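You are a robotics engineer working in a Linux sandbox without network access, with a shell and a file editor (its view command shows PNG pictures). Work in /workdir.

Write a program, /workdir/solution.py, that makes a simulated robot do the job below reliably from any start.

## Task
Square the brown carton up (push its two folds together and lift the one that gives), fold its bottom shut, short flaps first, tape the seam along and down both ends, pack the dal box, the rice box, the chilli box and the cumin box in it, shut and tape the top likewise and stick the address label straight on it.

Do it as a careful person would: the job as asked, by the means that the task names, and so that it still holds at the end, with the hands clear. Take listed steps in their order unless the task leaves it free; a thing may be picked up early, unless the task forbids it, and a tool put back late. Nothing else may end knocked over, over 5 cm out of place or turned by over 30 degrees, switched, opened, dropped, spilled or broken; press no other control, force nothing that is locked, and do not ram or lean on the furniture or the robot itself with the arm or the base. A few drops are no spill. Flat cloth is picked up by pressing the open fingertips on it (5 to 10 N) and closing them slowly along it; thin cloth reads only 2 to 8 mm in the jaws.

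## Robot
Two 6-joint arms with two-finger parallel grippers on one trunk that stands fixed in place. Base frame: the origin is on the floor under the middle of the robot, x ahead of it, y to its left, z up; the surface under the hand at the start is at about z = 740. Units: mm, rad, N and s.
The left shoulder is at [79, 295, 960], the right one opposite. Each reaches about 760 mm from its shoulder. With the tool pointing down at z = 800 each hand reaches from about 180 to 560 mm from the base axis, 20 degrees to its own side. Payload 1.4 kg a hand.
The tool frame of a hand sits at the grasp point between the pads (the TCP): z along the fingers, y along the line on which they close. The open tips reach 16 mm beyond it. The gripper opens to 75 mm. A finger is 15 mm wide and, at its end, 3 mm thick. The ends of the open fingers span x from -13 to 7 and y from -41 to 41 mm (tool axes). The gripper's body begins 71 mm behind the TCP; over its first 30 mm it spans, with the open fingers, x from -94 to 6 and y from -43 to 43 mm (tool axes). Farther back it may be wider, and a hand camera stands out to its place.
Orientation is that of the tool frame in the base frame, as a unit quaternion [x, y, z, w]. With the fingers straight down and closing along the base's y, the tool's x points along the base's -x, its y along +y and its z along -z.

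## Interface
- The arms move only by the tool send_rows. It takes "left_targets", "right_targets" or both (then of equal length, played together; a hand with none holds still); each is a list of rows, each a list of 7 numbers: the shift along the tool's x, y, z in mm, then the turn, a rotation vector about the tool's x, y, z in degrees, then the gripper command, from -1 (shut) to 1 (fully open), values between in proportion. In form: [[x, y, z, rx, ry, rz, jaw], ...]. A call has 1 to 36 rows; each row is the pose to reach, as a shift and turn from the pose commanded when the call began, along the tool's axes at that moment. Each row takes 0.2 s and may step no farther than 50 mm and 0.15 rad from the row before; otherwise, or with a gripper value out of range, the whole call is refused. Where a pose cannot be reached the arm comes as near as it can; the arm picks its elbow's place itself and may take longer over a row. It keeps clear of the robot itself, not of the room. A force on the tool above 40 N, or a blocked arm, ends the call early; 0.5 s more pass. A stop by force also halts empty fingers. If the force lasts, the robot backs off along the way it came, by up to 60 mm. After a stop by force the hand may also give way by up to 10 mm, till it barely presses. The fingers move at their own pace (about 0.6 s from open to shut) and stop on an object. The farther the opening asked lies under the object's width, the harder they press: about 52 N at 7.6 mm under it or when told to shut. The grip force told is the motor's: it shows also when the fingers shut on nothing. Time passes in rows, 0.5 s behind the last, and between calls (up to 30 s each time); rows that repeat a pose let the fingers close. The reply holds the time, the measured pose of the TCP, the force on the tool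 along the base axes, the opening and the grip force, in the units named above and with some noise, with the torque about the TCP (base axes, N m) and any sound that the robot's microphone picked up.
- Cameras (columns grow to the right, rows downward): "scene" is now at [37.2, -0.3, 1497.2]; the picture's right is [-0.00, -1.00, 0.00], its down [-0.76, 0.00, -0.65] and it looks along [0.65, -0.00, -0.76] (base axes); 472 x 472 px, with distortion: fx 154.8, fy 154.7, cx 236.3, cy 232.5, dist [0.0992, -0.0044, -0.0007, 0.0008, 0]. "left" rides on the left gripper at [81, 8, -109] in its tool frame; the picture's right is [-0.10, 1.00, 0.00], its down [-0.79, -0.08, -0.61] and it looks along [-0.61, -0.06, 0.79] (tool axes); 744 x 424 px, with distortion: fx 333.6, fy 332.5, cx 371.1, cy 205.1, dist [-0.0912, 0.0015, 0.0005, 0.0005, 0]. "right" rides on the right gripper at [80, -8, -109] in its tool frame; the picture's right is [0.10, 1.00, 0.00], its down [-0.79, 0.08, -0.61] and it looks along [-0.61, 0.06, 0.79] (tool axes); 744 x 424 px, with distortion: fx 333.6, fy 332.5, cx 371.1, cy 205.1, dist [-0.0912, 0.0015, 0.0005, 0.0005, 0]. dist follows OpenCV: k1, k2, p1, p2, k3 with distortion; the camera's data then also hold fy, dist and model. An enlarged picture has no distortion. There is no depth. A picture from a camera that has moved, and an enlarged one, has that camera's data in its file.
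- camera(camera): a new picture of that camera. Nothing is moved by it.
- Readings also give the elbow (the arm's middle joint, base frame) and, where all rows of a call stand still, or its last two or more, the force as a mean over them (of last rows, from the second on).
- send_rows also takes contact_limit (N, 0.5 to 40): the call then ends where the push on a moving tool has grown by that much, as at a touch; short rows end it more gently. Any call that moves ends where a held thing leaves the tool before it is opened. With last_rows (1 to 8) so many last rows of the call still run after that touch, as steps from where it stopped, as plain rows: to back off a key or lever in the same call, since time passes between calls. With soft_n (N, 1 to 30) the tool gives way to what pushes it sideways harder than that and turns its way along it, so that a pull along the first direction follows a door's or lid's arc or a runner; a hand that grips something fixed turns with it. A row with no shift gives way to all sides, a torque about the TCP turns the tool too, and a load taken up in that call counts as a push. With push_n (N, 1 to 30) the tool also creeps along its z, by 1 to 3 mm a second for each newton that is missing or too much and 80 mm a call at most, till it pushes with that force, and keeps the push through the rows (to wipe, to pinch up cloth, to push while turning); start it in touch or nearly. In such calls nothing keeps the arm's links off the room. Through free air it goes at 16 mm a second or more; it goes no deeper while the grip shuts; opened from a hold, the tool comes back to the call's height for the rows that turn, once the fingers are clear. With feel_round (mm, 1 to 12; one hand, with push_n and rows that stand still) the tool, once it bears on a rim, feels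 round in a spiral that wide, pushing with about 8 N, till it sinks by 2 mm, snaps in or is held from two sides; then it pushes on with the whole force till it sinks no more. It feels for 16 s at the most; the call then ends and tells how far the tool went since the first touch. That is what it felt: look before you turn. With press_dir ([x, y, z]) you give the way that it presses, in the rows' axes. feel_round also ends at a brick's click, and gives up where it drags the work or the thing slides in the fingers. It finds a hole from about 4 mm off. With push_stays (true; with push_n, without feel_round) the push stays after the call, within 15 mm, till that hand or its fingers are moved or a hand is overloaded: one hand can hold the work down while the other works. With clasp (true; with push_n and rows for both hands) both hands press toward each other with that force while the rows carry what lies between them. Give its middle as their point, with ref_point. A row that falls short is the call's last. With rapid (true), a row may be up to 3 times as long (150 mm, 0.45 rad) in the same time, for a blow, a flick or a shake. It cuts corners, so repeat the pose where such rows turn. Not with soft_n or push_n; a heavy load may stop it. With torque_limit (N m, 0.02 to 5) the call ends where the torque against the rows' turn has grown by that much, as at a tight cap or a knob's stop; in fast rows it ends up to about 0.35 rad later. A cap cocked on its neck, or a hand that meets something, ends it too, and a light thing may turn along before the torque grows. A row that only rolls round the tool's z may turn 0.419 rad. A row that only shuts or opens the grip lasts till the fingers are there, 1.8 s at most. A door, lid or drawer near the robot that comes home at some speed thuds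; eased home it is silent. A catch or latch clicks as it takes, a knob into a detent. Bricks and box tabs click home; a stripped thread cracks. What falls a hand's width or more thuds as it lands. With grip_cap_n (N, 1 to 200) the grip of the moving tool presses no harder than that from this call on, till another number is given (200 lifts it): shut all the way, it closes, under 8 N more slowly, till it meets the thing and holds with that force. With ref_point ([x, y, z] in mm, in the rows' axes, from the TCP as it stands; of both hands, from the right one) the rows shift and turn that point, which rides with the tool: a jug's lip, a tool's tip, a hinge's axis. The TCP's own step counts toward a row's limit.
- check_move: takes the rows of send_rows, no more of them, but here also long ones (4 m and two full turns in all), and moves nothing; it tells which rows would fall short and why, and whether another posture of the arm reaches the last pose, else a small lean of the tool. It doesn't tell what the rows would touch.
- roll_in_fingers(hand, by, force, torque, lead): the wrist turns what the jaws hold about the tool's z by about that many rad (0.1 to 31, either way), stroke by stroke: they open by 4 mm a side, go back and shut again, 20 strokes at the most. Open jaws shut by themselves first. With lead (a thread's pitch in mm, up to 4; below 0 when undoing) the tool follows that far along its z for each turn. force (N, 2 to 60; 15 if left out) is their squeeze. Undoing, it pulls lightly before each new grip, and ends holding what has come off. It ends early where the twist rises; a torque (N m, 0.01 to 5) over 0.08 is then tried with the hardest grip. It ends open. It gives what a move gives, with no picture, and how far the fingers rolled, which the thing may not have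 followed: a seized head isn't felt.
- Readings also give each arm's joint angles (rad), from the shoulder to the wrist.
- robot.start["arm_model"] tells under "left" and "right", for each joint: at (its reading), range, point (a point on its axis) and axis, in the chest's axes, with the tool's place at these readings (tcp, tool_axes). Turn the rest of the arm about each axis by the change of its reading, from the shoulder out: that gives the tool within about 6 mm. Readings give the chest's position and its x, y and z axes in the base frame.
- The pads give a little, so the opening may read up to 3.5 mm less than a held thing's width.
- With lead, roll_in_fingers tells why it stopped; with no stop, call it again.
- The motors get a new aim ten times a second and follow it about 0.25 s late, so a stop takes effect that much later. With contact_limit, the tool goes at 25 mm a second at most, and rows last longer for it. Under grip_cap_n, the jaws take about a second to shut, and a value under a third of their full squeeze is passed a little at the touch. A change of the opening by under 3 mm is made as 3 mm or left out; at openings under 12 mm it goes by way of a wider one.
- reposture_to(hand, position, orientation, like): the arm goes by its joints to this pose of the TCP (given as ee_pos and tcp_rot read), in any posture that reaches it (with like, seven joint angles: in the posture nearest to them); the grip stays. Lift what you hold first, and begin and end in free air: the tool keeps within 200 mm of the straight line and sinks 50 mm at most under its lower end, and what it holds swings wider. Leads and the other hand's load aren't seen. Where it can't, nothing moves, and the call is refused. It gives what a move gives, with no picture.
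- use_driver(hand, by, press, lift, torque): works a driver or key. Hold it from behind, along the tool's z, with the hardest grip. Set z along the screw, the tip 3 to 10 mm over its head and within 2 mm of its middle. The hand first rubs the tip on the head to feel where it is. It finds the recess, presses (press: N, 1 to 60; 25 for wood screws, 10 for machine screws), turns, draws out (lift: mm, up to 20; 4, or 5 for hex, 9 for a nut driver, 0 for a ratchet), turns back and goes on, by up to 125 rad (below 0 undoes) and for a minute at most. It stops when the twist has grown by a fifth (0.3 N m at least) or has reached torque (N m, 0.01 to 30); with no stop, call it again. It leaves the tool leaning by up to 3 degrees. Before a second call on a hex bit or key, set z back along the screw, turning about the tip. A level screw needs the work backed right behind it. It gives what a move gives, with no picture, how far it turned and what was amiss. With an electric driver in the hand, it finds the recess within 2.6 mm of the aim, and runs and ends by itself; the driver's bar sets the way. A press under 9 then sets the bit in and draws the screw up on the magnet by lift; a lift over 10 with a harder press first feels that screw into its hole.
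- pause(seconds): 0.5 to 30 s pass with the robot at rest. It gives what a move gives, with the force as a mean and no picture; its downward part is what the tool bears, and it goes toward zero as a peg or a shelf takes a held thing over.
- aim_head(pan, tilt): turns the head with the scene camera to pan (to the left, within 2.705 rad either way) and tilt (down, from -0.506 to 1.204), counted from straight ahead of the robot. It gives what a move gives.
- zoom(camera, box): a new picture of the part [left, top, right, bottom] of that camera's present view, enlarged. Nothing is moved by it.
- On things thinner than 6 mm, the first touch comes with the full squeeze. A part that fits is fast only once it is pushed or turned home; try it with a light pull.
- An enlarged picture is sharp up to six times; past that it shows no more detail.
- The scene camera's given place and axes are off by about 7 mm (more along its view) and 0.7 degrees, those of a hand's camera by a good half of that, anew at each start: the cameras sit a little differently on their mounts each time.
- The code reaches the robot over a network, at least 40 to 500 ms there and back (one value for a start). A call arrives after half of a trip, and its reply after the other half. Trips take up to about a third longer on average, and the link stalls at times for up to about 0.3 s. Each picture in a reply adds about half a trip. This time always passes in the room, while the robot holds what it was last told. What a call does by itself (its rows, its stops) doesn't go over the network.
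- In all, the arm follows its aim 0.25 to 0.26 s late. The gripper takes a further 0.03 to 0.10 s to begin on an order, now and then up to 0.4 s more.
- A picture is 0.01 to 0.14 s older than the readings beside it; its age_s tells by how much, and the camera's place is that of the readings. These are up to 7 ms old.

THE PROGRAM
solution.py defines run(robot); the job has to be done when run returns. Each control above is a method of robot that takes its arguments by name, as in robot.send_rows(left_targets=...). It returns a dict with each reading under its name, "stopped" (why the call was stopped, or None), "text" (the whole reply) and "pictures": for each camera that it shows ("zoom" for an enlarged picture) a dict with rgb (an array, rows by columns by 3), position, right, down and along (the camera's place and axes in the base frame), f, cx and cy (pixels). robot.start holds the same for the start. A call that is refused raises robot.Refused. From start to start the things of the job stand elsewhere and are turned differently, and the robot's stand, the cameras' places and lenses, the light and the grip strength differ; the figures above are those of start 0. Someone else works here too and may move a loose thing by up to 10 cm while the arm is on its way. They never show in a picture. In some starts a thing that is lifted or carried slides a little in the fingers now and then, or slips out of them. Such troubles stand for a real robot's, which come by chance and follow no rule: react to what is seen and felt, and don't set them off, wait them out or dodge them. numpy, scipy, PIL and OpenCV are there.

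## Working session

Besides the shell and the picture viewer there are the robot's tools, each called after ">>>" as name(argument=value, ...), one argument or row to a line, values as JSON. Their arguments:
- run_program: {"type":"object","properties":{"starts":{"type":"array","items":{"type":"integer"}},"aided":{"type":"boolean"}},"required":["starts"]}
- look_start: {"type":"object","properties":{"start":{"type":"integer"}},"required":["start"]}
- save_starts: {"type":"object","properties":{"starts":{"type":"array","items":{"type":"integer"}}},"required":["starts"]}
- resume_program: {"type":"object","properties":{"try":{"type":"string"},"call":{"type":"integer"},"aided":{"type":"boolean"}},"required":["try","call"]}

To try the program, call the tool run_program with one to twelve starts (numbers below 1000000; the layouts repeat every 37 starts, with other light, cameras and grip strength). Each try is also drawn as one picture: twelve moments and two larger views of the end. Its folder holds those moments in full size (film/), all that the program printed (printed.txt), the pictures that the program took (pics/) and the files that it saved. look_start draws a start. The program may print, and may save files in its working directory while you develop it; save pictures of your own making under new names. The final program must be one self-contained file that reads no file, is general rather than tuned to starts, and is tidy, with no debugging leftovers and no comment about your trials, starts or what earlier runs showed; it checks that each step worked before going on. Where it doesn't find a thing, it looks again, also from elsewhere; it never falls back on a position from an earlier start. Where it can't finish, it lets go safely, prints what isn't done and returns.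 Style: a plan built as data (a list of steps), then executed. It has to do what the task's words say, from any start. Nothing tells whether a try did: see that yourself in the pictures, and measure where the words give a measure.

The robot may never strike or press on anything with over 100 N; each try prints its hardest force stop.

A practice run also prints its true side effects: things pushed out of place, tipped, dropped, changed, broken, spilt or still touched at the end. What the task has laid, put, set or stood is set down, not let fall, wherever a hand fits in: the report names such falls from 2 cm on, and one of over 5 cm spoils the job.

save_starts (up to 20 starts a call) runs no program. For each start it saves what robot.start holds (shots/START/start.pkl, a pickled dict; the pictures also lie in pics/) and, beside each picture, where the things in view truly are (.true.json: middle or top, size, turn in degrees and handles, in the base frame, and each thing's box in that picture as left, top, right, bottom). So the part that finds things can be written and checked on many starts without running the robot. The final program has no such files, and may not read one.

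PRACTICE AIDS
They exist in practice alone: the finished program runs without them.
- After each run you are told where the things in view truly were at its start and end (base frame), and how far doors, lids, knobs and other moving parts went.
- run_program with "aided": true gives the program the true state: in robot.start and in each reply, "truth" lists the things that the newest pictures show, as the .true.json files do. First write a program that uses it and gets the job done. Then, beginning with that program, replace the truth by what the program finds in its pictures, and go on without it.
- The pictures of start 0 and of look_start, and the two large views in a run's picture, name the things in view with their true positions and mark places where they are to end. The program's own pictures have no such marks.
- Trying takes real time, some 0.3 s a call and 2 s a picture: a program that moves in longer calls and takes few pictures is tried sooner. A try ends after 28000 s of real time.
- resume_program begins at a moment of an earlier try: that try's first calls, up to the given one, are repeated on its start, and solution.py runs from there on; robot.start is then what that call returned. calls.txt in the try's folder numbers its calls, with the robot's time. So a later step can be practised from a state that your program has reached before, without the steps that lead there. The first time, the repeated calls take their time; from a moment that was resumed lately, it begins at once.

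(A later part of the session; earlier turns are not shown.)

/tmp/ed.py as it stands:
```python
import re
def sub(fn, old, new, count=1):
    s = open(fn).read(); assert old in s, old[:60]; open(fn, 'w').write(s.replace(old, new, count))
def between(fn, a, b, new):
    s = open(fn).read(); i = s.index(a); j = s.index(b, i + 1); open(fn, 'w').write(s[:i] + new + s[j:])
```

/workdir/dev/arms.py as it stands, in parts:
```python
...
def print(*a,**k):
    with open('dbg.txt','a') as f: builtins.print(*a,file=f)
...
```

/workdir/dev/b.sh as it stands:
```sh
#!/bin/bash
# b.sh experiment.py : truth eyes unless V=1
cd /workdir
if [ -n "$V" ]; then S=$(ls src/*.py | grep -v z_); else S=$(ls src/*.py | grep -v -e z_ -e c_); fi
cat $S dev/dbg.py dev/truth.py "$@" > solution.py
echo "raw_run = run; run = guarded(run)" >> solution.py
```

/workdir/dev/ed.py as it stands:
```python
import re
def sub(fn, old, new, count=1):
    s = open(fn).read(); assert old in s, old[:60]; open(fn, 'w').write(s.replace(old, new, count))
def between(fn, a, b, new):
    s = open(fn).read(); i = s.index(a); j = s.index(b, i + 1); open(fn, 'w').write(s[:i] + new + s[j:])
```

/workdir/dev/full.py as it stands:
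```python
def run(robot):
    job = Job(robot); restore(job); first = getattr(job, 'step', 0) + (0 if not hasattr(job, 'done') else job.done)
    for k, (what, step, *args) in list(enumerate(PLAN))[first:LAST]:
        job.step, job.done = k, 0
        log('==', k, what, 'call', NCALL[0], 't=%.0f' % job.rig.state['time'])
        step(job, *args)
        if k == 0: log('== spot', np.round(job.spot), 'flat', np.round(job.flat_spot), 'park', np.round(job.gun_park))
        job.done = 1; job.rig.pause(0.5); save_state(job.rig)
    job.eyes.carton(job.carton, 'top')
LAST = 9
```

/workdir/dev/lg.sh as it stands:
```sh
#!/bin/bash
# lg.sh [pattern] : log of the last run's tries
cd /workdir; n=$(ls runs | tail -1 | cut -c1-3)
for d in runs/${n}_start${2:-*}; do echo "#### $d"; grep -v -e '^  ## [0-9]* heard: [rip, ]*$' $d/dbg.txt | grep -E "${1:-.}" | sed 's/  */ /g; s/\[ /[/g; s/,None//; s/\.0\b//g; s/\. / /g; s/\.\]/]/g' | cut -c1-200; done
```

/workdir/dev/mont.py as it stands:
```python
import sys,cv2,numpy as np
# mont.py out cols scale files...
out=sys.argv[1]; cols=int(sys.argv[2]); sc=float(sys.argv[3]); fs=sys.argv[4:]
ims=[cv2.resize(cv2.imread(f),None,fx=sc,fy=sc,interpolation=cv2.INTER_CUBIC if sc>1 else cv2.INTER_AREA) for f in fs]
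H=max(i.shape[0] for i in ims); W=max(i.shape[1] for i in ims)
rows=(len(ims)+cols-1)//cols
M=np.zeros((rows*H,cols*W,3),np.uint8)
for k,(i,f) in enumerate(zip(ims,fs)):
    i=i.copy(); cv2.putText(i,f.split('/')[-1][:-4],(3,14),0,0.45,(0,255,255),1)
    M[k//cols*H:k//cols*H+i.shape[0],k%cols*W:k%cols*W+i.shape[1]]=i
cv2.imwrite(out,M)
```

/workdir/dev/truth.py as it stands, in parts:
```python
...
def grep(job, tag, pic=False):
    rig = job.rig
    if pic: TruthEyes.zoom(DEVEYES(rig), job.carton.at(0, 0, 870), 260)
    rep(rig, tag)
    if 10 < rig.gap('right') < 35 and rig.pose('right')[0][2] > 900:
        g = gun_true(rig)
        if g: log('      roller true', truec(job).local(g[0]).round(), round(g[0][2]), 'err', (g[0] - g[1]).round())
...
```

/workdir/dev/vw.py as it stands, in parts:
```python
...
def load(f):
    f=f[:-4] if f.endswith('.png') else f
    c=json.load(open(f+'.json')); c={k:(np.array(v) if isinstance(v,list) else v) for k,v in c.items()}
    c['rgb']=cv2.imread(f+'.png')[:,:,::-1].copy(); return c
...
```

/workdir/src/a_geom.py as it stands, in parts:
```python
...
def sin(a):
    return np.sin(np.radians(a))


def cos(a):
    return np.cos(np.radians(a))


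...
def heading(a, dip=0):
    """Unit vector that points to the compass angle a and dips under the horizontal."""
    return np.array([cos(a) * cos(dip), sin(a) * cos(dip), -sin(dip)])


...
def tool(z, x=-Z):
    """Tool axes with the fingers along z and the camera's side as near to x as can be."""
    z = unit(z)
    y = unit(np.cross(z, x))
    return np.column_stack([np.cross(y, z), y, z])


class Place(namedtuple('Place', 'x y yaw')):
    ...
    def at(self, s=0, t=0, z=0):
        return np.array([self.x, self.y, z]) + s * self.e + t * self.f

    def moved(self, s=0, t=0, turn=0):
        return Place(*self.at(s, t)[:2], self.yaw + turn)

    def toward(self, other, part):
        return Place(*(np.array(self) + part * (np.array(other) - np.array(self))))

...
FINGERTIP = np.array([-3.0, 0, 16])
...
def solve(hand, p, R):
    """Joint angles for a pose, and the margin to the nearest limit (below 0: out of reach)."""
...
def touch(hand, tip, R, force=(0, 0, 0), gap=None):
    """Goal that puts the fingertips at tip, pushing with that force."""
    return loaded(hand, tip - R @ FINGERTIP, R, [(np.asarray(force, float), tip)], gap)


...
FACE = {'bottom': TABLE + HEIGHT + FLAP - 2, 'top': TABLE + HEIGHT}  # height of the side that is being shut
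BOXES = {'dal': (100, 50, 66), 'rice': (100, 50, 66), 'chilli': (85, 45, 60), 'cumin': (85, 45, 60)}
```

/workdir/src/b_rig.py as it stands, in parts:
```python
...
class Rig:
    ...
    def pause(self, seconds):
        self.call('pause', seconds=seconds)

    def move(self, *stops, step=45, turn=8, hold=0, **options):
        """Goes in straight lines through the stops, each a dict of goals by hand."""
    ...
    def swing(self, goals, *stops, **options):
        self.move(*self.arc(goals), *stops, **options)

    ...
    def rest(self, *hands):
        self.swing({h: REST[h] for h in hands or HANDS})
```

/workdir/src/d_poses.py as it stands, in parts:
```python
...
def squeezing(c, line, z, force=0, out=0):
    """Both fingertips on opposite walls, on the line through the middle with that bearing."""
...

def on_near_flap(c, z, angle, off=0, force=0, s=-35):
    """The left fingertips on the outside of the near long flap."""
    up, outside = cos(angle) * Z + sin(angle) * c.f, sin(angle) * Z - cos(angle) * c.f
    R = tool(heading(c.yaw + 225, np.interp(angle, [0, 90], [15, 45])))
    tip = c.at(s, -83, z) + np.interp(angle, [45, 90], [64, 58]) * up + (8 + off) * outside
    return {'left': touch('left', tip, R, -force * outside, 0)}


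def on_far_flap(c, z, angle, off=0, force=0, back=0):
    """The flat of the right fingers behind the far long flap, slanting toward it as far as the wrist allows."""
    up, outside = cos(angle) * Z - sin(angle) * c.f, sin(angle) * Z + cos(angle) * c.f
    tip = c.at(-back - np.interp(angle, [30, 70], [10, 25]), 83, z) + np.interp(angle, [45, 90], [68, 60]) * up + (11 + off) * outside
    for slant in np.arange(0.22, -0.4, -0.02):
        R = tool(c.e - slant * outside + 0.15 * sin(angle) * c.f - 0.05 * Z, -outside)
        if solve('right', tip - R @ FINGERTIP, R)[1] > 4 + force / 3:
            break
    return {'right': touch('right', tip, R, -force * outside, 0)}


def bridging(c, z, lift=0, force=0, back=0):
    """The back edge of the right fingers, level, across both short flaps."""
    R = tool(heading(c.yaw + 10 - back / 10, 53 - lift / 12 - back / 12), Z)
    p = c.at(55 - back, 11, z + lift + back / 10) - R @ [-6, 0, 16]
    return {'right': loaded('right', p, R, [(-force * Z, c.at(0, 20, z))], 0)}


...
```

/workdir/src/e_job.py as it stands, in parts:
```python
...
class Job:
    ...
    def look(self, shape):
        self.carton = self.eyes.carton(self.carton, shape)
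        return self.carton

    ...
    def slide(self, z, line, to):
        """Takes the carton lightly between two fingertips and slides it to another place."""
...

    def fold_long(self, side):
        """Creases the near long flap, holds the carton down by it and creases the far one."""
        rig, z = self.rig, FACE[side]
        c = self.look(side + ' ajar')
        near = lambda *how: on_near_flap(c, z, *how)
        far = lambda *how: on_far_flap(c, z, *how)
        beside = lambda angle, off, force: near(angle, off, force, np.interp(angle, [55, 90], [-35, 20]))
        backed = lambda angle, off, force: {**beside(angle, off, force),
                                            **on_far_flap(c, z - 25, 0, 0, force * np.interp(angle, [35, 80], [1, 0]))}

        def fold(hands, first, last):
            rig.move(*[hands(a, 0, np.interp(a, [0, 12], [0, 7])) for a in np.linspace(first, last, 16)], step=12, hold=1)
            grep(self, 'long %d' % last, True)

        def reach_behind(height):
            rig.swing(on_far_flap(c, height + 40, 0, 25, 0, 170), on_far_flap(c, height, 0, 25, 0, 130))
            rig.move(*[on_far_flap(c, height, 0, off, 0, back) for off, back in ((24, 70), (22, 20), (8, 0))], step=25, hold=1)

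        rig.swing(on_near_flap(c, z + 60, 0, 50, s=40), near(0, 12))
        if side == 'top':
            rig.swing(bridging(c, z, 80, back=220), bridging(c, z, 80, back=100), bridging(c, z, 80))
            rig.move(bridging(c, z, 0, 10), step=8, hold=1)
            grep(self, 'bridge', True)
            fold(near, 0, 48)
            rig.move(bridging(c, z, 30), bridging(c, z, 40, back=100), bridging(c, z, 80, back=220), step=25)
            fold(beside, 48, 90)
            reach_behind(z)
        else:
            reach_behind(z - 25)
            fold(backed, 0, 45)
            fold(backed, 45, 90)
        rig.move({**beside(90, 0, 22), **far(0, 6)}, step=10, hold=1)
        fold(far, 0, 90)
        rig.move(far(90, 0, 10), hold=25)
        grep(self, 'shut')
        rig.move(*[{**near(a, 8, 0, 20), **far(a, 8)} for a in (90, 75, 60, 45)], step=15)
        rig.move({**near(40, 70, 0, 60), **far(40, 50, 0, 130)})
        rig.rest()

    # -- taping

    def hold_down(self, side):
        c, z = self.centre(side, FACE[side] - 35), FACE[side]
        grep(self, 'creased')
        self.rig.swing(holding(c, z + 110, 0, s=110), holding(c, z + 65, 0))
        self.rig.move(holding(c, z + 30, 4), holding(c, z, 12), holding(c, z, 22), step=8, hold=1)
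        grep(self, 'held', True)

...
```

>>> resume_program(
  try="058_start7",
  call=112,
  aided=true,
)

```text
start 7: the program ran to its end; ended at 337 s after 34 calls; force stops 0; side effects: kit carton left bottom is still touched; kit carton front bottom is still touched; kit carton back bottom is still touched; picture: runs/061_start7/film.png
truly, at the start (base frame, mm): dal box middle [325.0, 212.0, 773.0], turned 136.0 degrees; brown carton inside top [411.0, -1.0, 828.0], turned -85.0 degrees; rice box middle [560.0, 304.0, 773.0], turned 102.0 degrees; chilli box middle [635.0, 34.0, 770.0], turned -93.0 degrees; cumin box middle [468.0, 210.0, 770.0], turned 0.0 degrees; address label middle [659.0, -411.0, 815.0], turned -89.0 degrees; brown carton back bottom flap middle [378.0, -175.0, 752.0], turned to 0.0 degrees (shut 90.0, open 0.0); brown carton front bottom flap middle [362.0, -6.0, 742.0], turned to 0.0 degrees (shut 90.0, open 0.0); brown carton back wall middle [471.0, -166.0, 752.0], turned to 178.0 degrees (shut 90.0, open 0.0); brown carton left bottom flap middle [362.0, 30.0, 749.0], turned to 0.0 degrees (shut 90.0, open 0.0); brown carton left wall middle [452.0, 38.0, 749.0], turned to 2.0 degrees (shut 90.0, open 0.0); brown carton back top flap middle [565.0, -157.0, 752.0], turned to 0.0 degrees (shut 90.0, open 0.0); brown carton front top flap middle [549.0, 12.0, 742.0], turned to 0.0 degrees (shut 90.0, open 0.0); brown carton left top flap middle [541.0, 47.0, 749.0], turned to 0.0 degrees (shut 90.0, open 0.0); red tape gun middle [436.0, -494.0, 769.0], turned 12.0 degrees
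truly, at the end (base frame, mm): brown carton middle [329.0, 36.0, 875.0], turned -86.0 degrees; dal box middle [322.0, 421.0, 773.0], turned -179.0 degrees; brown carton inside top [415.0, 43.0, 921.0], turned -86.0 degrees; rice box middle [637.0, 303.0, 773.0], turned -88.0 degrees; chilli box middle [614.0, 426.0, 770.0], turned -180.0 degrees; cumin box middle [461.0, 444.0, 770.0], turned 2.0 degrees; address label middle [659.0, -411.0, 815.0], turned -89.0 degrees; brown carton left bottom flap middle [408.0, 118.0, 917.0], turned to 97.8 degrees (shut 90.0, open 0.0); brown carton front bottom flap middle [371.0, 39.0, 926.0], turned to 90.4 degrees (shut 90.0, open 0.0); brown carton left wall middle [407.0, 161.0, 876.0], turned to 87.7 degrees (shut 90.0, open 0.0); brown carton back bottom flap middle [482.0, 41.0, 965.0], turned to 27.5 degrees (shut 90.0, open 0.0); brown carton back wall middle [502.0, 42.0, 876.0], turned to 92.3 degrees (shut 90.0, open 0.0); brown carton right bottom flap middle [422.0, -39.0, 921.0], turned to 91.7 degrees (shut 90.0, open 0.0); brown carton left top flap middle [407.0, 161.0, 786.0], turned to 0.0 degrees (shut 90.0, open 0.0); brown carton front top flap middle [336.0, 37.0, 782.0], turned to 9.6 degrees (shut 90.0, open 0.0); brown carton back top flap middle [505.0, 43.0, 783.0], turned to -2.5 degrees (shut 90.0, open 0.0)
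truly, parts that move: brown carton back bottom flap turns from 90 (shut) to 0 (open) degrees: 0 at the start, -1.5 to 56.1 on the way, 27.5 at the end; brown carton front bottom flap turns from 90 (shut) to 0 (open) degrees: 0 at the start, -1.5 to 90.4 on the way, 90.4 at the end; brown carton back wall turns from 90 (shut) to 0 (open) degrees: 178 at the start, 88.1 to 178 on the way, 92.3 at the end; brown carton left bottom flap turns from 90 (shut) to 0 (open) degrees: 0 at the start, 0 to 98.7 on the way, 97.8 at the end; brown carton left wall turns from 90 (shut) to 0 (open) degrees: 2 at the start, 2 to 91.9 on the way, 87.7 at the end; brown carton back top flap turns from 90 (shut) to 0 (open) degrees: 0 at the start, -8.4 to 1.8 on the way, -2.5 at the end; brown carton front top flap turns from 90 (shut) to 0 (open) degrees: 0 at the start, -0.3 to 17.6 on the way, 9.6 at the end; brown carton left top flap turns from 90 (shut) to 0 (open) degrees: 0 at the start, 0 to 0 on the way, 0 at the end
```

```bash
cd /workdir; dev/lg.sh
```

```text
#### runs/061_start7
restored 263.1 263.1
== 7 fold the long flaps of the bottom call 0 t=263
 carton bottom ajar [446 66 96] guess [439 61 99]
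 !! reach right 14 17 [518 52 977] [21 72 39 0 3 70] 0.5 ['run:1128', 'fold_long:853', 'fold:835']
long 45 t=279 l tip[407 30 979] e[-2 -18 24] F[-5 0 4] g0 | r tip[532 66 972] e[13 -2 -4] F[0 0 -1] g0 C:([356,58,876],-84,90) lw:87.7 fbf:38.9 bbf:5.9
long 90 t=283 l tip[421 72 942] e[31 -28 42] F[0 -2 5] g0 | r tip[541 66 970] e[1 0 -2] F[1 0 1] g0 C:([357,93,876],-86,90) lw:87.7 fbf:76.4
long 90 t=291 l tip[383 84 917] e[67 -59 76] F[-3 0 23] g0 | r tip[479 43 954] e[21 11 61] F[2 1 9] g0 C:([321,103,872],-87,89) lw:87.7 bbf:55.4 ftf:17.6 btf:-8.4
shut t=296 l tip[383 84 916] e[67 -59 76] F[-4 0 24] g0 | r tip[481 42 950] e[30 16 77] F[1 0 11] g0 C:([321,103,872],-87,89) lw:87.7 bbf:56.1 ftf:17.6 btf:-8.4
== 8 hold the bottom down call 18 t=308
 carton bottom [421 106 83] guess [446 66 96]
 carton bottom [419 43 94] guess [448 41 93]
creased t=325 C:([333,37,876],-86,90)
held t=336 l tip[398 89 920] e[44 -33 82] F[0 2 21] g66 i:([415,43,921],-86) lw:87.7 lbf:97.8 bbf:27.5 ftf:9.6 btf:-2.5
 carton top [415 43 94] guess [419 43 94]
```

```bash
cd /workdir; cat > /tmp/e1.py <<'EOF'
exec(open('dev/ed.py').read())
between('src/d_poses.py', 'def on_near_flap', 'def on_far_flap', '''def on_near_flap(c, z, angle, off=0, force=0, back=0):
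    """The left fingertips on the outside of the near long flap."""
    up, outside = cos(angle) * Z + sin(angle) * c.f, sin(angle) * Z - cos(angle) * c.f
    R = tool(heading(c.yaw + 225, np.interp(angle, [0, 90], [15, 45])))
    tip = c.at(0, -83, z) + np.interp(angle, [45, 90], [64, 58]) * up + (8 + off) * outside
    return {'left': touch('left', tip, R, back * c.f - force * outside, 0)}


''')
sub('src/d_poses.py', "[30, 70], [10, 25])", "[30, 70], [10, 20])")
between('src/e_job.py', '    def fold_long', '    # -- taping', '''    def fold_long(self, side):
        """Creases the near long flap and then the far one, each hand backing the other up."""
        rig, z = self.rig, FACE[side]
        c = self.look(side + ' ajar')
        near = lambda *how: on_near_flap(c.moved(25 if side == 'top' else -28), z, *how)
        far = lambda *how: on_far_flap(c, z, *how)
        level = lambda angle, force: force * np.interp(angle, [35, 80], [1, 0])
        near_backed = lambda angle, off, force: {**near(angle, off, force), **on_far_flap(c, z - 25, 0, 0, level(angle, force))}
        far_backed = lambda angle, off, force: {**far(angle, off, force), **near(90, 0, 17, level(angle, force))}

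        def fold(hands, first, last):
            rig.move(*[hands(a, 0, np.interp(a, [0, 12], [0, 7])) for a in np.linspace(first, last, 16)], step=12, hold=1)
            grep(self, 'long %d' % last, True)

        def reach_behind(height):
            rig.swing(on_far_flap(c, height + 40, 0, 25, 0, 170), on_far_flap(c, height, 0, 25, 0, 130))
            rig.move(*[on_far_flap(c, height, 0, off, 0, back) for off, back in ((24, 70), (22, 20), (8, 0))], step=25, hold=1)

        rig.swing(on_near_flap(c.moved(50), z + 60, 0, 50), near(0, 12))
        if side == 'top':
            rig.swing(bridging(c, z, 80, back=220), bridging(c, z, 80, back=100), bridging(c, z, 80))
            rig.move(bridging(c, z, 0, 10), step=8, hold=1)
            grep(self, 'bridge', True)
            fold(near, 0, 48)
            rig.move(bridging(c, z, 30), bridging(c, z, 40, back=100), bridging(c, z, 80, back=220), step=25)
            fold(near, 48, 90)
            reach_behind(z)
        else:
            reach_behind(z - 25)
            fold(near_backed, 0, 90)
        rig.move(far_backed(0, 6, 0), step=10, hold=1)
        fold(far_backed, 0, 45)
        fold(far_backed, 45, 90)
        rig.move(far_backed(90, 0, 11), hold=25)
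        grep(self, 'shut')
        rig.move(*[{**near(a, 8), **far(a, 8)} for a in (90, 75, 60, 45)], step=15)
        rig.move({**near(40, 70), **far(40, 50, 0, 130)})
        rig.rest()

''')
EOF
python3 /tmp/e1.py; sed -i 's/^LAST = .*/LAST = 99/' dev/full.py; dev/b.sh dev/full.py; for s in 24 ; do L=1 S=$s python3 dev/dry2.py 2>&1 | grep -v -e '^== [0-9]' -e 'low 7[12]' | cut -c1-170 | head -12; done
```

```text
== spot [448.  41.  93.] flat [447.  66.  93.] park [ 372. -432.   39.]
  !! reach right 4 19 [514.  23. 976.] [ 18.  64.  56. -11.   3.  72.] 0.5 ['run:1128', 'fold_long:343', 'fold:325']
  low 832 near 13 ['fold_long:349']
  low 846 near 23 ['fold_long:337', 'fold:325']
  low 811 near 16 ['fold_long:338']
dry ok 1119 s 347 calls
```

>>> resume_program(
  try="058_start7",
  call=112,
  aided=true,
)

```text
start 7: the program ran to its end; ended at 356 s after 41 calls; force stops 0; side effects: kit carton left bottom is still touched; kit carton front bottom is still touched; kit gun is still touched; picture: runs/062_start7/film.png
truly, at the start (base frame, mm): dal box middle [325.0, 212.0, 773.0], turned 136.0 degrees; brown carton inside top [411.0, -1.0, 828.0], turned -85.0 degrees; rice box middle [560.0, 304.0, 773.0], turned 102.0 degrees; chilli box middle [635.0, 34.0, 770.0], turned -93.0 degrees; cumin box middle [468.0, 210.0, 770.0], turned 0.0 degrees; address label middle [659.0, -411.0, 815.0], turned -89.0 degrees; brown carton back bottom flap middle [378.0, -175.0, 752.0], turned to 0.0 degrees (shut 90.0, open 0.0); brown carton front bottom flap middle [362.0, -6.0, 742.0], turned to 0.0 degrees (shut 90.0, open 0.0); brown carton back wall middle [471.0, -166.0, 752.0], turned to 178.0 degrees (shut 90.0, open 0.0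); brown carton left bottom flap middle [362.0, 30.0, 749.0], turned to 0.0 degrees (shut 90.0, open 0.0); brown carton left wall middle [452.0, 38.0, 749.0], turned to 2.0 degrees (shut 90.0, open 0.0); brown carton back top flap middle [565.0, -157.0, 752.0], turned to 0.0 degrees (shut 90.0, open 0.0); brown carton front top flap middle [549.0, 12.0, 742.0], turned to 0.0 degrees (shut 90.0, open 0.0); brown carton left top flap middle [541.0, 47.0, 749.0], turned to 0.0 degrees (shut 90.0, open 0.0); red tape gun middle [436.0, -494.0, 769.0], turned 12.0 degrees
truly, at the end (base frame, mm): brown carton middle [242.0, 50.0, 876.0], turned -91.0 degrees; dal box middle [322.0, 421.0, 773.0], turned -179.0 degrees; brown carton inside top [329.0, 48.0, 921.0], turned -91.0 degrees; rice box middle [637.0, 303.0, 773.0], turned -88.0 degrees; chilli box middle [614.0, 426.0, 770.0], turned -180.0 degrees; cumin box middle [461.0, 444.0, 770.0], turned 2.0 degrees; address label middle [659.0, -411.0, 815.0], turned -89.0 degrees; brown carton left bottom flap middle [330.0, 124.0, 917.0], turned to 97.6 degrees (shut 90.0, open 0.0); brown carton front bottom flap middle [286.0, 49.0, 927.0], turned to 90.4 degrees (shut 90.0, open 0.0); red tape gun middle [187.0, -158.0, 1027.0], turned 157.0 degrees; brown carton left wall middle [332.0, 167.0, 876.0], turned to 87.7 degrees (shut 90.0, open 0.0); brown carton back bottom flap middle [417.0, 39.0, 970.0], turned to -1.4 degrees (shut 90.0, open 0.0); brown carton back wall middle [416.0, 39.0, 876.0], turned to 92.3 degrees (shut 90.0, open 0.0); brown carton right bottom flap middle [329.0, -34.0, 922.0], turned to 91.6 degrees (shut 90.0, open 0.0); brown carton left top flap middle [332.0, 167.0, 786.0], turned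 to 0.0 degrees (shut 90.0, open 0.0); brown carton front top flap middle [245.0, 50.0, 783.0], turned to 3.1 degrees (shut 90.0, open 0.0)
truly, parts that move: brown carton back bottom flap turns from 90 (shut) to 0 (open) degrees: 0 at the start, -8 to 1.4 on the way, -1.4 at the end; brown carton front bottom flap turns from 90 (shut) to 0 (open) degrees: 0 at the start, -1.5 to 90.4 on the way, 90.4 at the end; brown carton back wall turns from 90 (shut) to 0 (open) degrees: 178 at the start, 90.1 to 178 on the way, 92.3 at the end; brown carton left bottom flap turns from 90 (shut) to 0 (open) degrees: 0 at the start, 0 to 98.7 on the way, 97.6 at the end; brown carton left wall turns from 90 (shut) to 0 (open) degrees: 2 at the start, 2 to 89.9 on the way, 87.7 at the end; brown carton back top flap turns from 90 (shut) to 0 (open) degrees: 0 at the start, -2.9 to 1.4 on the way, 0.1 at the end; brown carton front top flap turns from 90 (shut) to 0 (open) degrees: 0 at the start, 0 to 4 on the way, 3.1 at the end; brown carton left top flap turns from 90 (shut) to 0 (open) degrees: 0 at the start, 0 to 0 on the way, 0 at the end
```

```bash
cd /workdir; dev/lg.sh | grep -v -e 'roller true' -e '^top' -e '^wall' | cut -c1-175 | head -90
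```

```text
#### runs/062_start7
restored 263.1 263.1
== 7 fold the long flaps of the bottom call 0 t=263
 carton bottom ajar [446 66 96] guess [439 61 99]
 !! reach right 9 19 [518 52 977] [21 72 39 0 3 70] 0.5 ['run:1128', 'fold_long:853', 'fold:835']
long 90 t=280 l tip[424 37 933] e[27 -19 36] F[0 -1 5] g0 | r tip[541 66 973] e[1 0 1] F[2 0 0] g0 C:([352,59,876],-84,90) lw:87.7 fbf:87.2 ftf:2.3
long 45 t=286 l tip[405 77 883] e[23 -15 24] F[0 1 8] g0 | r tip[469 59 955] e[1 -1 -3] F[2 0 0] g0 i:([360,82,921],-87) lw:87.7 ftf:4
long 90 t=290 l tip[382 75 875] e[33 -16 26] F[1 1 8] g0 | r tip[461 34 891] e[3 -2 1] F[1 0 0] g0 i:([338,83,921],-92) bbf:-7.2 ftf:3.9 btf:-2.9
shut t=296 l tip[380 76 874] e[31 -15 26] F[2 0 7] g0 | r tip[453 27 871] e[6 0 7] F[1 -1 1] g0 i:([336,83,921],-93) bbf:-8 btf:-2.9
== 8 hold the bottom down call 18 t=308
 carton bottom [341 77 86] guess [446 66 96]
 carton bottom [333 48 89] guess [448 41 93]
creased t=325 i:([333,48,921],-91) lw:87.7
held t=336 l tip[315 96 921] e[33 -34 67] F[1 -1 19] g66 i:([330,48,921],-91) lw:87.7 lbf:96.8 ftf:2.5
== 9 tape one end and half the seam of the bottom call 31 t=337
 !! reach right 3 9 [186 -115 1082] [100 -18 119 99 169 116] -11.1 ['run:1128', 'tape_half:889', 'roll_tape:905']
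 ## 356 right hand out of reach, approached as far as the arm can: row 4 (row 
^^^^
 File "solution.py", line 1000, in send
 try: _send(self, rows, options)
 ~~~~~^^^^^^^^^^^^^^^^^^^^^
 File "solution.py", line 222, in send
 raise (Slipped if 'left the tool' in why else Trouble)('a move ended early: ' + why)
<run_path>.Trouble: a move ended early: out of reach
```

```bash
cd /workdir
cat > /tmp/e1.py <<'EOF'
exec(open('dev/ed.py').read())
between('src/d_poses.py', 'def on_near_flap', 'def bridging', '''def on_near_flap(c, z, angle, lever, force=0, off=0):
    """The left fingertips on the outside of the near long flap."""
    up, outside = cos(angle) * Z + sin(angle) * c.f, sin(angle) * Z - cos(angle) * c.f
    R = tool(heading(c.yaw + 225, np.interp(angle, [0, 90], [15, 45])))
    return {'left': touch('left', c.at(-28, -83, z) + lever * up + (8 + off) * outside, R, -force * outside, 0)}


def on_far_flap(c, z, angle, lever, force=0, off=0):
    """The flat of the right fingers behind the far long flap, slanting toward it as far as the wrist allows."""
    up, outside = cos(angle) * Z - sin(angle) * c.f, sin(angle) * Z + cos(angle) * c.f
    tip = c.at(-12, 83, z) + lever * up + (11 + off) * outside
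    for slant in np.arange(0.22, -0.4, -0.02):
        R = tool(c.e - slant * outside + 0.15 * sin(angle) * c.f - 0.05 * Z, -outside)
        if solve('right', tip - R @ FINGERTIP, R)[1] > 4 + force / 2:
            break
    return {'right': touch('right', tip, R, -force * outside, 0)}


''')
between('src/e_job.py', '    def fold_long', '    # -- taping', '''    def fold_long(self, side):
        """Creases the long flaps. One gives where it is pushed far from its hinge, while the other backs it up."""
        rig, z = self.rig, FACE[side]
        c = self.look(side + ' ajar')
        near = lambda *how, s=0: on_near_flap(c.moved(s), z, *how)
        far = lambda *how, s=0: on_far_flap(c.moved(s), z, *how)

        def fold(*stages):
            """Each stage holds the angle, lever and force for the near flap and for the far one."""
            rig.move(*[{**near(*a), **far(*b)} for pair in zip(stages, stages[1:]) for a, b in np.linspace(*pair, 7)[1:]], step=12, hold=1)
            grep(self, 'long %d %d' % (stages[-1][0][0], stages[-1][1][0]), True)

        def reach_behind():
            rig.swing(far(0, 85, 0, 25, s=-160), far(0, 45, 0, 25, s=-120))
            rig.move(far(0, 45, 0, 24, s=-60), far(0, 45, 0, 22, s=-10), far(0, 45, 0, 8), step=25, hold=1)

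        rig.swing(near(0, 125, 0, 50, s=80), near(0, 64, 0, 12, s=55 * (side == 'top')))
        if side == 'top':
            rig.swing(bridging(c, z, 80, back=220), bridging(c, z, 80, back=100), bridging(c, z, 80))
            rig.move(bridging(c, z, 0, 5), bridging(c, z, -18, 22), step=8, hold=1)
            grep(self, 'bridge', True)
            rig.move(*[near(a, 68, min(7, a), s=55) for a in range(0, 46, 5)], step=12, hold=1)
            grep(self, 'near', True)
            rig.move(bridging(c, z, -10), bridging(c, z, 30), bridging(c, z, 40, back=100), bridging(c, z, 80, back=220),
                     near(42, 60, 2, s=55), near(42, 50, 2), step=25)
            reach_behind()
        else:
            reach_behind()
            fold([(0, 64, 0), (0, 43, 0)], [(10, 64, 7), (0, 43, 7)], [(42, 64, 7), (0, 43, 5.5)])
        fold([(42, 50, 2), (0, 50, 0)], [(42, 44, 4), (0, 66, 3)], [(42, 44, 9), (10, 66, 7)], [(42, 44, 6), (50, 66, 7)])
        fold([(42, 44, 6), (50, 66, 7)], [(65, 52, 8), (67, 58, 8)], [(90, 52, 12), (90, 52, 12)])
        rig.pause(6)
        rig.move(*[{**near(a, 52, 0, 8), **far(a, 52, 0, 8)} for a in (90, 75, 60, 45)], step=15)
        rig.move({**near(40, 52, 0, 70, s=50), **far(40, 52, 0, 50, s=-120)})
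        rig.rest()

''')
EOF
python3 /tmp/e1.py; dev/b.sh dev/full.py; for s in 24 ; do L=1 S=$s python3 dev/dry2.py 2>&1 | grep -v -e '^== [0-9]' -e 'low 7[12]' | cut -c1-170 | head -12; done
```

```text
== spot [448.  41.  93.] flat [447.  66.  93.] park [ 372. -432.   39.]
  low 828 near 18 ['fold_long:346']
  low 848 near 11 ['fold_long:335']
  low 735 near 11 ['fold_long:337']
  low 748 near 18 ['fold_long:346']
dry ok 1099 s 342 calls
```

>>> resume_program(
  try="058_start7",
  call=112,
  aided=true,
)

```text
start 7: the program ran to its end; ended at 397 s after 57 calls; force stops 0; side effects: none; picture: runs/063_start7/film.png
truly, at the start (base frame, mm): dal box middle [325.0, 212.0, 773.0], turned 136.0 degrees; brown carton inside top [411.0, -1.0, 828.0], turned -85.0 degrees; rice box middle [560.0, 304.0, 773.0], turned 102.0 degrees; chilli box middle [635.0, 34.0, 770.0], turned -93.0 degrees; cumin box middle [468.0, 210.0, 770.0], turned 0.0 degrees; address label middle [659.0, -411.0, 815.0], turned -89.0 degrees; brown carton back bottom flap middle [378.0, -175.0, 752.0], turned to 0.0 degrees (shut 90.0, open 0.0); brown carton front bottom flap middle [362.0, -6.0, 742.0], turned to 0.0 degrees (shut 90.0, open 0.0); brown carton back wall middle [471.0, -166.0, 752.0], turned to 178.0 degrees (shut 90.0, open 0.0); brown carton left bottom flap middle [362.0, 30.0, 749.0], turned to 0.0 degrees (shut 90.0, open 0.0); brown carton left wall middle [452.0, 38.0, 749.0], turned to 2.0 degrees (shut 90.0, open 0.0); brown carton back top flap middle [565.0, -157.0, 752.0], turned to 0.0 degrees (shut 90.0, open 0.0); brown carton front top flap middle [549.0, 12.0, 742.0], turned to 0.0 degrees (shut 90.0, open 0.0); brown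 carton left top flap middle [541.0, 47.0, 749.0], turned to 0.0 degrees (shut 90.0, open 0.0); red tape gun middle [436.0, -494.0, 769.0], turned 12.0 degrees
truly, at the end (base frame, mm): brown carton middle [322.0, 2.0, 876.0], turned -64.0 degrees; dal box middle [322.0, 421.0, 773.0], turned -179.0 degrees; brown carton inside top [399.0, 40.0, 921.0], turned -64.0 degrees; rice box middle [637.0, 303.0, 773.0], turned -88.0 degrees; chilli box middle [614.0, 426.0, 770.0], turned -180.0 degrees; cumin box middle [461.0, 444.0, 770.0], turned 2.0 degrees; address label middle [659.0, -411.0, 815.0], turned -89.0 degrees; brown carton back bottom flap middle [454.0, 60.0, 958.0], turned to 43.4 degrees (shut 90.0, open 0.0); brown carton left bottom flap middle [365.0, 108.0, 921.0], turned to 92.7 degrees (shut 90.0, open 0.0); brown carton back wall middle [480.0, 73.0, 876.0], turned to 92.3 degrees (shut 90.0, open 0.0); brown carton left wall middle [348.0, 147.0, 876.0], turned to 87.7 degrees (shut 90.0, open 0.0); brown carton front bottom flap middle [352.0, 18.0, 953.0], turned to 53.3 degrees (shut 90.0, open 0.0); brown carton right bottom flap middle [437.0, -33.0, 922.0], turned to 91.6 degrees (shut 90.0, open 0.0); brown carton left top flap middle [348.0, 147.0, 786.0], turned to 0.4 degrees (shut 90.0, open 0.0); brown carton right wall middle [454.0, -72.0, 876.0], turned to 87.7 degrees (shut 90.0, open 0.0); brown carton front top flap middle [326.0, 5.0, 783.0], turned to 6.9 degrees (shut 90.0, open 0.0)
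truly, parts that move: brown carton back bottom flap turns from 90 (shut) to 0 (open) degrees: 0 at the start, -1.5 to 90.6 on the way, 43.4 at the end; brown carton front bottom flap turns from 90 (shut) to 0 (open) degrees: 0 at the start, -1.5 to 90.7 on the way, 53.3 at the end; brown carton back wall turns from 90 (shut) to 0 (open) degrees: 178 at the start, 90.5 to 178 on the way, 92.3 at the end; brown carton left bottom flap turns from 90 (shut) to 0 (open) degrees: 0 at the start, 0 to 107.1 on the way, 92.7 at the end; brown carton left wall turns from 90 (shut) to 0 (open) degrees: 2 at the start, 2 to 89.5 on the way, 87.7 at the end; brown carton back top flap turns from 90 (shut) to 0 (open) degrees: 0 at the start, 0 to 1.8 on the way, 1.8 at the end; brown carton front top flap turns from 90 (shut) to 0 (open) degrees: 0 at the start, -2.9 to 13 on the way, 6.9 at the end; brown carton left top flap turns from 90 (shut) to 0 (open) degrees: 0 at the start, 0 to 0.4 on the way, 0.4 at the end
```

```bash
cd /workdir; dev/lg.sh | grep -v -e 'roller true' -e '^top' -e '^wall' | cut -c1-175 | head -90
```

```text
#### runs/063_start7
restored 263.1 263.1
== 7 fold the long flaps of the bottom call 0 t=263
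 carton bottom ajar [446 66 96] guess [439 61 99]
long 42 0 t=279 l tip[400 34 980] e[-8 -21 20] F[-6 0 4] g0 | r tip[535 65 972] e[16 -2 -4] F[0 0 -1] g0 C:([360,56,876],-83,90) lw:87.8 fbf:29.3 bbf:6.6
long 42 50 t=284 l tip[384 34 954] e[-10 -16 6] F[-4 -1 2] g0 | r tip[487 58 969] e[21 -1 20] F[8 2 4] g0 C:([363,53,876],-82,90) lw:87.7 fbf:21.8 bbf:61.3 ftf:3
long 90 90 t=287 l tip[367 71 874] e[0 -2 5] F[-3 1 0] g0 | r tip[473 50 911] e[22 17 55] F[0 0 10] g0 C:([401,60,876],-86,90) lbf:93.3 rbf:103.6 fbf:15.7 ftf:-2.9
== 8 hold the bottom down call 17 t=305
 carton bottom [513 65 96] guess [446 66 96]
 carton bottom [513 50 97] guess [448 41 93]
creased t=321 C:([427,39,876],-83,90)
held t=332 l tip[502 101 915] e[61 -26 96] F[1 0 20] g66 i:([457,49,921],-75) lw:87.7 lbf:93.4 fbf:76.6 bbf:46.4 ftf:8.6
== 9 tape one end and half the seam of the bottom call 32 t=333
 carton bottom [457 49 105] guess [513 50 97]
felt -1 t=356 l tip[447 113 900] e[84 -14 77] F[4 0 14] g67 | r tip[392 -81 1110] e[-2 0 -49] F[-4 -1 -4] g22 i:([423,49,920],-59) lw:87.7 lbf:106.4 fbf:86.2 bbf:49.3
felt 3 t=363 l tip[445 111 901] e[82 -11 75] F[1 4 17] g67 | r tip[520 -96 1129] e[17 -36 -55] F[3 -5 -4] g22 i:([419,48,920],-60) lw:87.7 lbf:106.6 fbf:86.3 bbf:49.2
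mid t=375 l tip[442 112 904] e[44 -3 43] F[0 3 8] g67 | r tip[501 -22 1147] e[22 -66 33] F[5 -9 6] g22 i:([415,47,920],-61) lbf:106.2 rbf:94.8 bbf:48.5
 ## 379 heard: snap
 ## 397 stopped in row 6 (left hand): the held thing left the tool; the comman
 ~~~~~^^^^^^^^^^^^^^^^^^^^^
 File "solution.py", line 222, in send
 raise (Slipped if 'left the tool' in why else Trouble)('a move ended early: ' + why)
<run_path>.Slipped: a move ended early: stopped in row 6 (left hand): the held thing left the tool; the commanded pose is now the measured one
```

```bash
cd /workdir; cat > dev/st.py <<'EOF'
"""st.py run t0 t1 : measured TCPs and errors"""
import sys,pickle,numpy as np
with open(f'/workdir/runs/{sys.argv[1]}/state2.pkl','rb') as f:
    while True:
        try: t,k,aim,*_=pickle.load(f)
        except EOFError: break
        if float(sys.argv[2])<=t<=float(sys.argv[3]):
            print('%.0f'%t,*[f"{h[0]} {np.round(p).astype(int).tolist()} e{np.round(p-aim[h][2][0]).astype(int).tolist()}" for h,p in (('left',k[:3]),('right',k[3:]))])
EOF
python3 dev/st.py 063_start7 305 321; python3 dev/mont.py v/a.png 3 1 $(ls runs/063_start7/pics/*zoom.png | sed -n '4,6p')
```

```text
309 l [484, 270, 969] e[-1, 1, -1] r [529, -141, 970] e[1, -1, 1]
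310 l [492, 225, 902] e[2, 0, 3] r [524, -98, 900] e[-1, -2, 0]
312 l [495, 199, 902] e[5, 15, -3] r [520, -69, 901] e[6, -15, -5]
314 l [438, 177, 897] e[7, 14, -8] r [451, -94, 898] e[6, -11, -8]
316 l [436, 201, 899] e[2, 0, -1] r [452, -120, 896] e[0, 1, -3]
317 l [430, 248, 968] e[0, 3, -1] r [451, -165, 964] e[-2, 1, -5]
321 l [270, 560, 1040] e[1, 0, 0] r [269, -561, 1039] e[-1, -1, -1]
```

View /workdir/v/a.png

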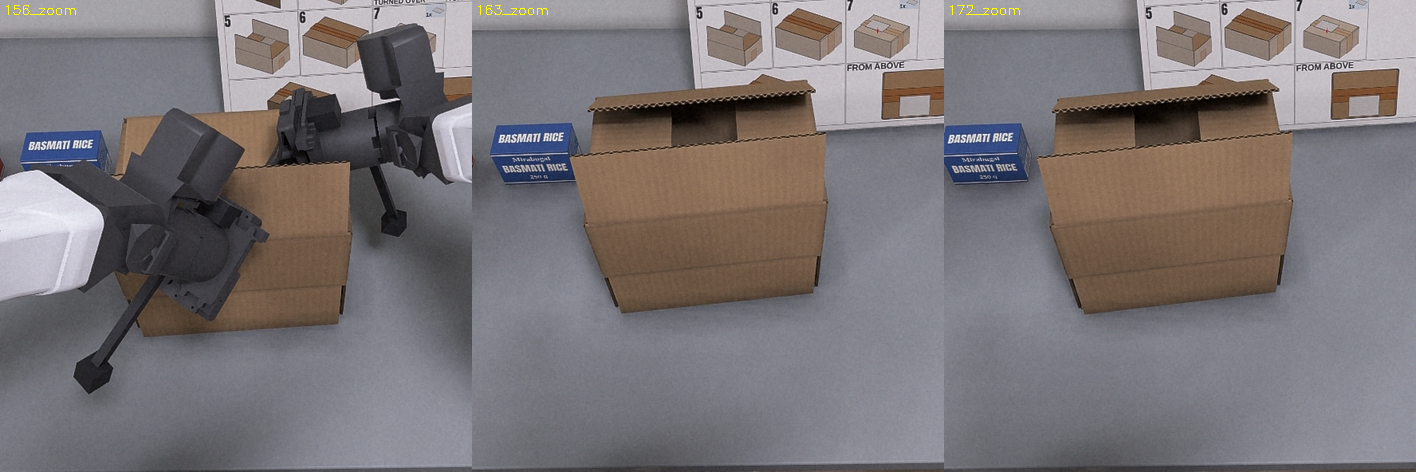

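```bash
cd /workdir; cat > /tmp/e1.py <<'EOF'
exec(open('dev/ed.py').read())
between('src/e_job.py', '    def fold_long', '    # -- taping', '''    def fold_long(self, side):
        """Creases one long flap after the other, while the other hand backs the carton up."""
        rig, z = self.rig, FACE[side]
        c = self.look(side + ' ajar')
        near = lambda *how, s=0: on_near_flap(c.moved(s), z, *how)
        far = lambda *how, s=0: on_far_flap(c.moved(s), z, *how)
        push = lambda angle: np.interp(angle, [0, 12], [0, 7.5])
        level = lambda angle: push(angle) * np.interp(angle, [40, 85], [1, 0])
        lever = lambda angle: np.interp(angle, [50, 90], [64, 56])

        def fold(stops):
            rig.move(*stops, step=12, hold=15)
            grep(self, 'long', True)

        def reach_behind():
            rig.swing(far(0, 85, 0, 25, s=-160), far(0, 45, 0, 25, s=-120))
            rig.move(far(0, 45, 0, 24, s=-60), far(0, 45, 0, 22, s=-10), far(0, 45, 0, 8), step=25, hold=1)

        rig.swing(near(0, 125, 0, 50, s=80), near(0, 64, 0, 12, s=55 * (side == 'top')))
        if side == 'top':
            rig.swing(bridging(c, z, 80, back=220), bridging(c, z, 80, back=100), bridging(c, z, 80))
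            rig.move(bridging(c, z, 0, 5), bridging(c, z, -10, 15), step=8, hold=1)
            grep(self, 'bridge', True)
            rig.move(*[near(a, 66, push(a), s=55) for a in range(0, 46, 5)], step=12, hold=1)
            grep(self, 'near', True)
            rig.move(bridging(c, z, -5), bridging(c, z, 30), bridging(c, z, 40, back=100), bridging(c, z, 80, back=220), step=25)
            fold([near(a, lever(a), push(a), s=55) for a in range(45, 96, 5)])
            reach_behind()
        else:
            reach_behind()
            fold([{**near(a, lever(a), push(a)), **far(0, 43, level(a))} for a in range(0, 96, 5)])
        rig.move(near(80, 56, 0, 5), near(45, 56, 0, 12), near(0, 20, 0, 20), near(0, -16, 0, 15), step=20)
        fold([{**near(0, -16, level(a)), **far(a, lever(a), push(a))} for a in range(0, 96, 5)])
        rig.move(*[far(a, 56, 0, 8) for a in (90, 75, 60, 45)], step=15)
        rig.move({**near(0, 80, 0, 50, s=60), **far(40, 56, 0, 50, s=-120)})
        rig.rest()

''')
between('src/e_job.py', '    def slide', '    def centre', '''    def slide(self, z, line, to):
        """Takes the carton between two fingertips and slides it to another place. Standing on its flaps, it is lifted a little."""
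        rig, c = self.rig, self.carton
        force, lift = 4 + 2.5 * (len(BOXES) - len(self.boxes)), 12 * (z > 860)
        turn = to.yaw - c.yaw
        rig.move(squeezing(c, line, z, out=25))
        rig.move(squeezing(c, line, z), squeezing(c, line, z, force), step=8, hold=1)
        rig.move(*[squeezing(c.toward(to, k), line + k * turn, z + lift, force) for k in np.linspace(0, 1, 3 + int(abs(turn) / 7))],
                 step=15, hold=2)
        rig.move(squeezing(to, line + turn, z, force), squeezing(to, line + turn, z), squeezing(to, line + turn, z, out=25), step=10)
        self.carton = to
        return line + turn

''')
EOF
python3 /tmp/e1.py; dev/b.sh dev/full.py; for s in 24 ; do L=1 S=$s python3 dev/dry2.py 2>&1 | grep -v -e '^== [0-9]' -e 'low 7[12]' | cut -c1-170 | head -12; done
```

```text
== spot [448.  41.  93.] flat [447.  66.  93.] park [ 372. -432.   39.]
  low 847 near 19 ['fold_long:339']
  low 776 near 18 ['fold_long:341']
  low 800 near 20 ['turn_round:274', 'slide:249']
  low 800 near 20 ['turn_round:274', 'slide:250']
dry ok 1130 s 346 calls
```

>>> resume_program(
  try="058_start7",
  call=112,
  aided=true,
)

```text
start 7: the program ran to its end; ended at 509 s after 117 calls; force stops 0; side effects: kit carton back bottom is still touched; kit carton front bottom is still touched; picture: runs/064_start7/film.png
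truly, at the start (base frame, mm): dal box middle [325.0, 212.0, 773.0], turned 136.0 degrees; brown carton inside top [411.0, -1.0, 828.0], turned -85.0 degrees; rice box middle [560.0, 304.0, 773.0], turned 102.0 degrees; chilli box middle [635.0, 34.0, 770.0], turned -93.0 degrees; cumin box middle [468.0, 210.0, 770.0], turned 0.0 degrees; address label middle [659.0, -411.0, 815.0], turned -89.0 degrees; brown carton back bottom flap middle [378.0, -175.0, 752.0], turned to 0.0 degrees (shut 90.0, open 0.0); brown carton front bottom flap middle [362.0, -6.0, 742.0], turned to 0.0 degrees (shut 90.0, open 0.0); brown carton back wall middle [471.0, -166.0, 752.0], turned to 178.0 degrees (shut 90.0, open 0.0); brown carton left bottom flap middle [362.0, 30.0, 749.0], turned to 0.0 degrees (shut 90.0, open 0.0); brown carton left wall middle [452.0, 38.0, 749.0], turned to 2.0 degrees (shut 90.0, open 0.0); brown carton back top flap middle [565.0, -157.0, 752.0], turned to 0.0 degrees (shut 90.0, open 0.0); brown carton front top flap middle [549.0, 12.0, 742.0], turned to 0.0 degrees (shut 90.0, open 0.0); brown carton left top flap middle [541.0, 47.0, 749.0], turned to 0.0 degrees (shut 90.0, open 0.0); red tape gun middle [436.0, -494.0, 769.0], turned 12.0 degrees
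truly, at the end (base frame, mm): dal box middle [322.0, 421.0, 773.0], turned -179.0 degrees; brown carton inside top [442.0, 37.0, 921.0], turned 93.0 degrees; rice box middle [637.0, 303.0, 773.0], turned -88.0 degrees; chilli box middle [614.0, 426.0, 770.0], turned -180.0 degrees; cumin box middle [461.0, 444.0, 770.0], turned 2.0 degrees; address label middle [659.0, -411.0, 815.0], turned -89.0 degrees; brown carton back bottom flap middle [398.0, 41.0, 927.0], turned to 90.2 degrees (shut 90.0, open 0.0); brown carton front bottom flap middle [485.0, 39.0, 927.0], turned to 90.1 degrees (shut 90.0, open 0.0); brown carton back wall middle [355.0, 39.0, 876.0], turned to 92.2 degrees (shut 90.0, open 0.0); brown carton left bottom flap middle [447.0, -38.0, 923.0], turned to 90.9 degrees (shut 90.0, open 0.0); brown carton back top flap middle [356.0, 39.0, 783.0], turned to 1.0 degrees (shut 90.0, open 0.0); red tape gun middle [426.0, -465.0, 767.0], turned 161.0 degrees; leaflet middle [798.0, -114.0, 873.0], turned -86.0 degrees
truly, parts that move: brown carton back bottom flap turns from 90 (shut) to 0 (open) degrees: 0 at the start, -1.5 to 90.3 on the way, 90.2 at the end; brown carton front bottom flap turns from 90 (shut) to 0 (open) degrees: 0 at the start, -1.5 to 90.3 on the way, 90.1 at the end; brown carton back wall turns from 90 (shut) to 0 (open) degrees: 178 at the start, 92.2 to 178 on the way, 92.2 at the end; brown carton left bottom flap turns from 90 (shut) to 0 (open) degrees: 0 at the start, 0 to 98.7 on the way, 90.9 at the end; brown carton left wall turns from 90 (shut) to 0 (open) degrees: 2 at the start, 2 to 87.8 on the way, 87.8 at the end; brown carton back top flap turns from 90 (shut) to 0 (open) degrees: 0 at the start, 0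 to 1.6 on the way, 1 at the end; brown carton front top flap turns from 90 (shut) to 0 (open) degrees: 0 at the start, -1.7 to 4.1 on the way, -0.1 at the end; brown carton left top flap turns from 90 (shut) to 0 (open) degrees: 0 at the start, 0 to 0 on the way, -0 at the end
```

```bash
cd /workdir; dev/lg.sh | grep -v -e 'roller true' -e '^top' -e '^wall' | cut -c1-175 | head -90
```

```text
#### runs/064_start7
restored 263.1 263.1
== 7 fold the long flaps of the bottom call 0 t=263
 carton bottom ajar [446 66 96] guess [439 61 99]
long t=284 l tip[420 35 929] e[31 -22 41] F[1 0 6] g0 | r tip[540 64 970] e[-1 0 -3] F[1 0 0] g0 C:([347,59,876],-85,90) lw:87.7 ftf:4.1
long t=296 l tip[359 29 913] e[0 0 0] F[0 0 -1] g0 | r tip[477 56 942] e[17 14 59] F[1 0 8] g0 C:([359,52,876],-85,90) lw:87.7 fbf:50.4
== 8 hold the bottom down call 17 t=307
 carton bottom [444 60 95] guess [446 66 96]
creased t=307 C:([358,52,876],-85,90)
held t=318 l tip[437 105 926] e[57 -31 88] F[-1 -1 19] g66 i:([444,59,921],-85) lw:87.7
== 9 tape one end and half the seam of the bottom call 23 t=319
felt 3 t=342 l tip[438 105 926] e[58 -31 88] F[0 -1 18] g66 | r tip[358 -58 1117] e[-3 0 -25] F[-2 1 -5] g22 i:([448,59,921],-85) lw:87.7
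felt -4 t=349 l tip[441 102 927] e[59 -28 87] F[-1 0 19] g66 | r tip[484 -97 1117] e[11 -37 -73] F[0 -6 -6] g22 i:([446,59,921],-85) lw:87.7
mid t=360 l tip[441 100 929] e[32 -18 58] F[-1 0 12] g66 | r tip[471 43 1148] e[2 -4 29] F[-1 -2 2] g22 i:([446,59,921],-85) lw:87.8
 ## 363 heard: snap
taped t=388 i:([446,59,921],-85)
== 10 turn the carton round call 52 t=389
 carton bottom [428 23 136] guess [448 41 135]
 carton bottom [419 11 222] guess [448 41 225]
== 11 hold the bottom down call 75 t=434
 carton bottom [442 37 93] guess [448 41 93]
creased t=434 i:([442,37,921],93)
held t=446 l tip[439 85 925] e[60 -32 91] F[0 -1 20] g66 i:([442,37,921],93) lw:87.8
== 12 tape the other end and half of the bottom call 80 t=447
 ## 464 heard: thud stopped in row 20 (right hand): the held thing left the to
 gun [421, -468, 767] 153 174 guess [363 -519 -120]
 gun [421, -469, 767] 153 175 guess [421 -468 153]
 gun [424, -467, 767] 156 176 guess [421 -469 153]
 gun [424, -467, 767] 156 176 guess [424 -467 156]
 gun [425, -466, 767] 159 176 guess [424 -467 156]
 gun [425, -466, 767] 159 176 guess [425 -466 159]
 gun [426, -465, 767] 161 176 guess [425 -466 159]
lf.bring_gun(self.gun_park)
 ~~~~~~~~~~~~~~^^^^^^^^^^^^^^^
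 File "solution.py", line 688, in bring_gun
 self.take_gun(taping)
 ~~~~~~~~~~~~~^^^^^^^^
 File "solution.py", line 660, in take_gun
 raise Trouble('could not take the tape gun')
<run_path>.Trouble: could not take the tape gun
```

```bash
cd /workdir
rm -rf src_bak1; cp -r src src_bak1; ls runs/064_start7/pics/*right.png | head -12 | tr '\n' ' '; tail -36 runs/064_start7/calls.txt | head -14 | cut -c1-60; python3 dev/mont.py v/a.png 2 1 $(ls runs/064_start7/pics/*right.png | sed -n '3,4p')
```

```text
runs/064_start7/pics/172_right.png runs/064_start7/pics/235_right.png runs/064_start7/pics/247_right.png runs/064_start7/pics/256_right.png runs/064_start7/pics/264_right.png 194 452.7 s send_rows
195 452.7 s camera
196 454.7 s send_rows
197 456.5 s send_rows
198 457.8 s send_rows
199 457.9 s zoom
200 459.3 s send_rows
201 464.4 s send_rows
202 466.2 s send_rows
203 466.9 s send_rows
204 470.4 s send_rows
205 470.4 s zoom
206 473.9 s send_rows
207 473.9 s camera
```

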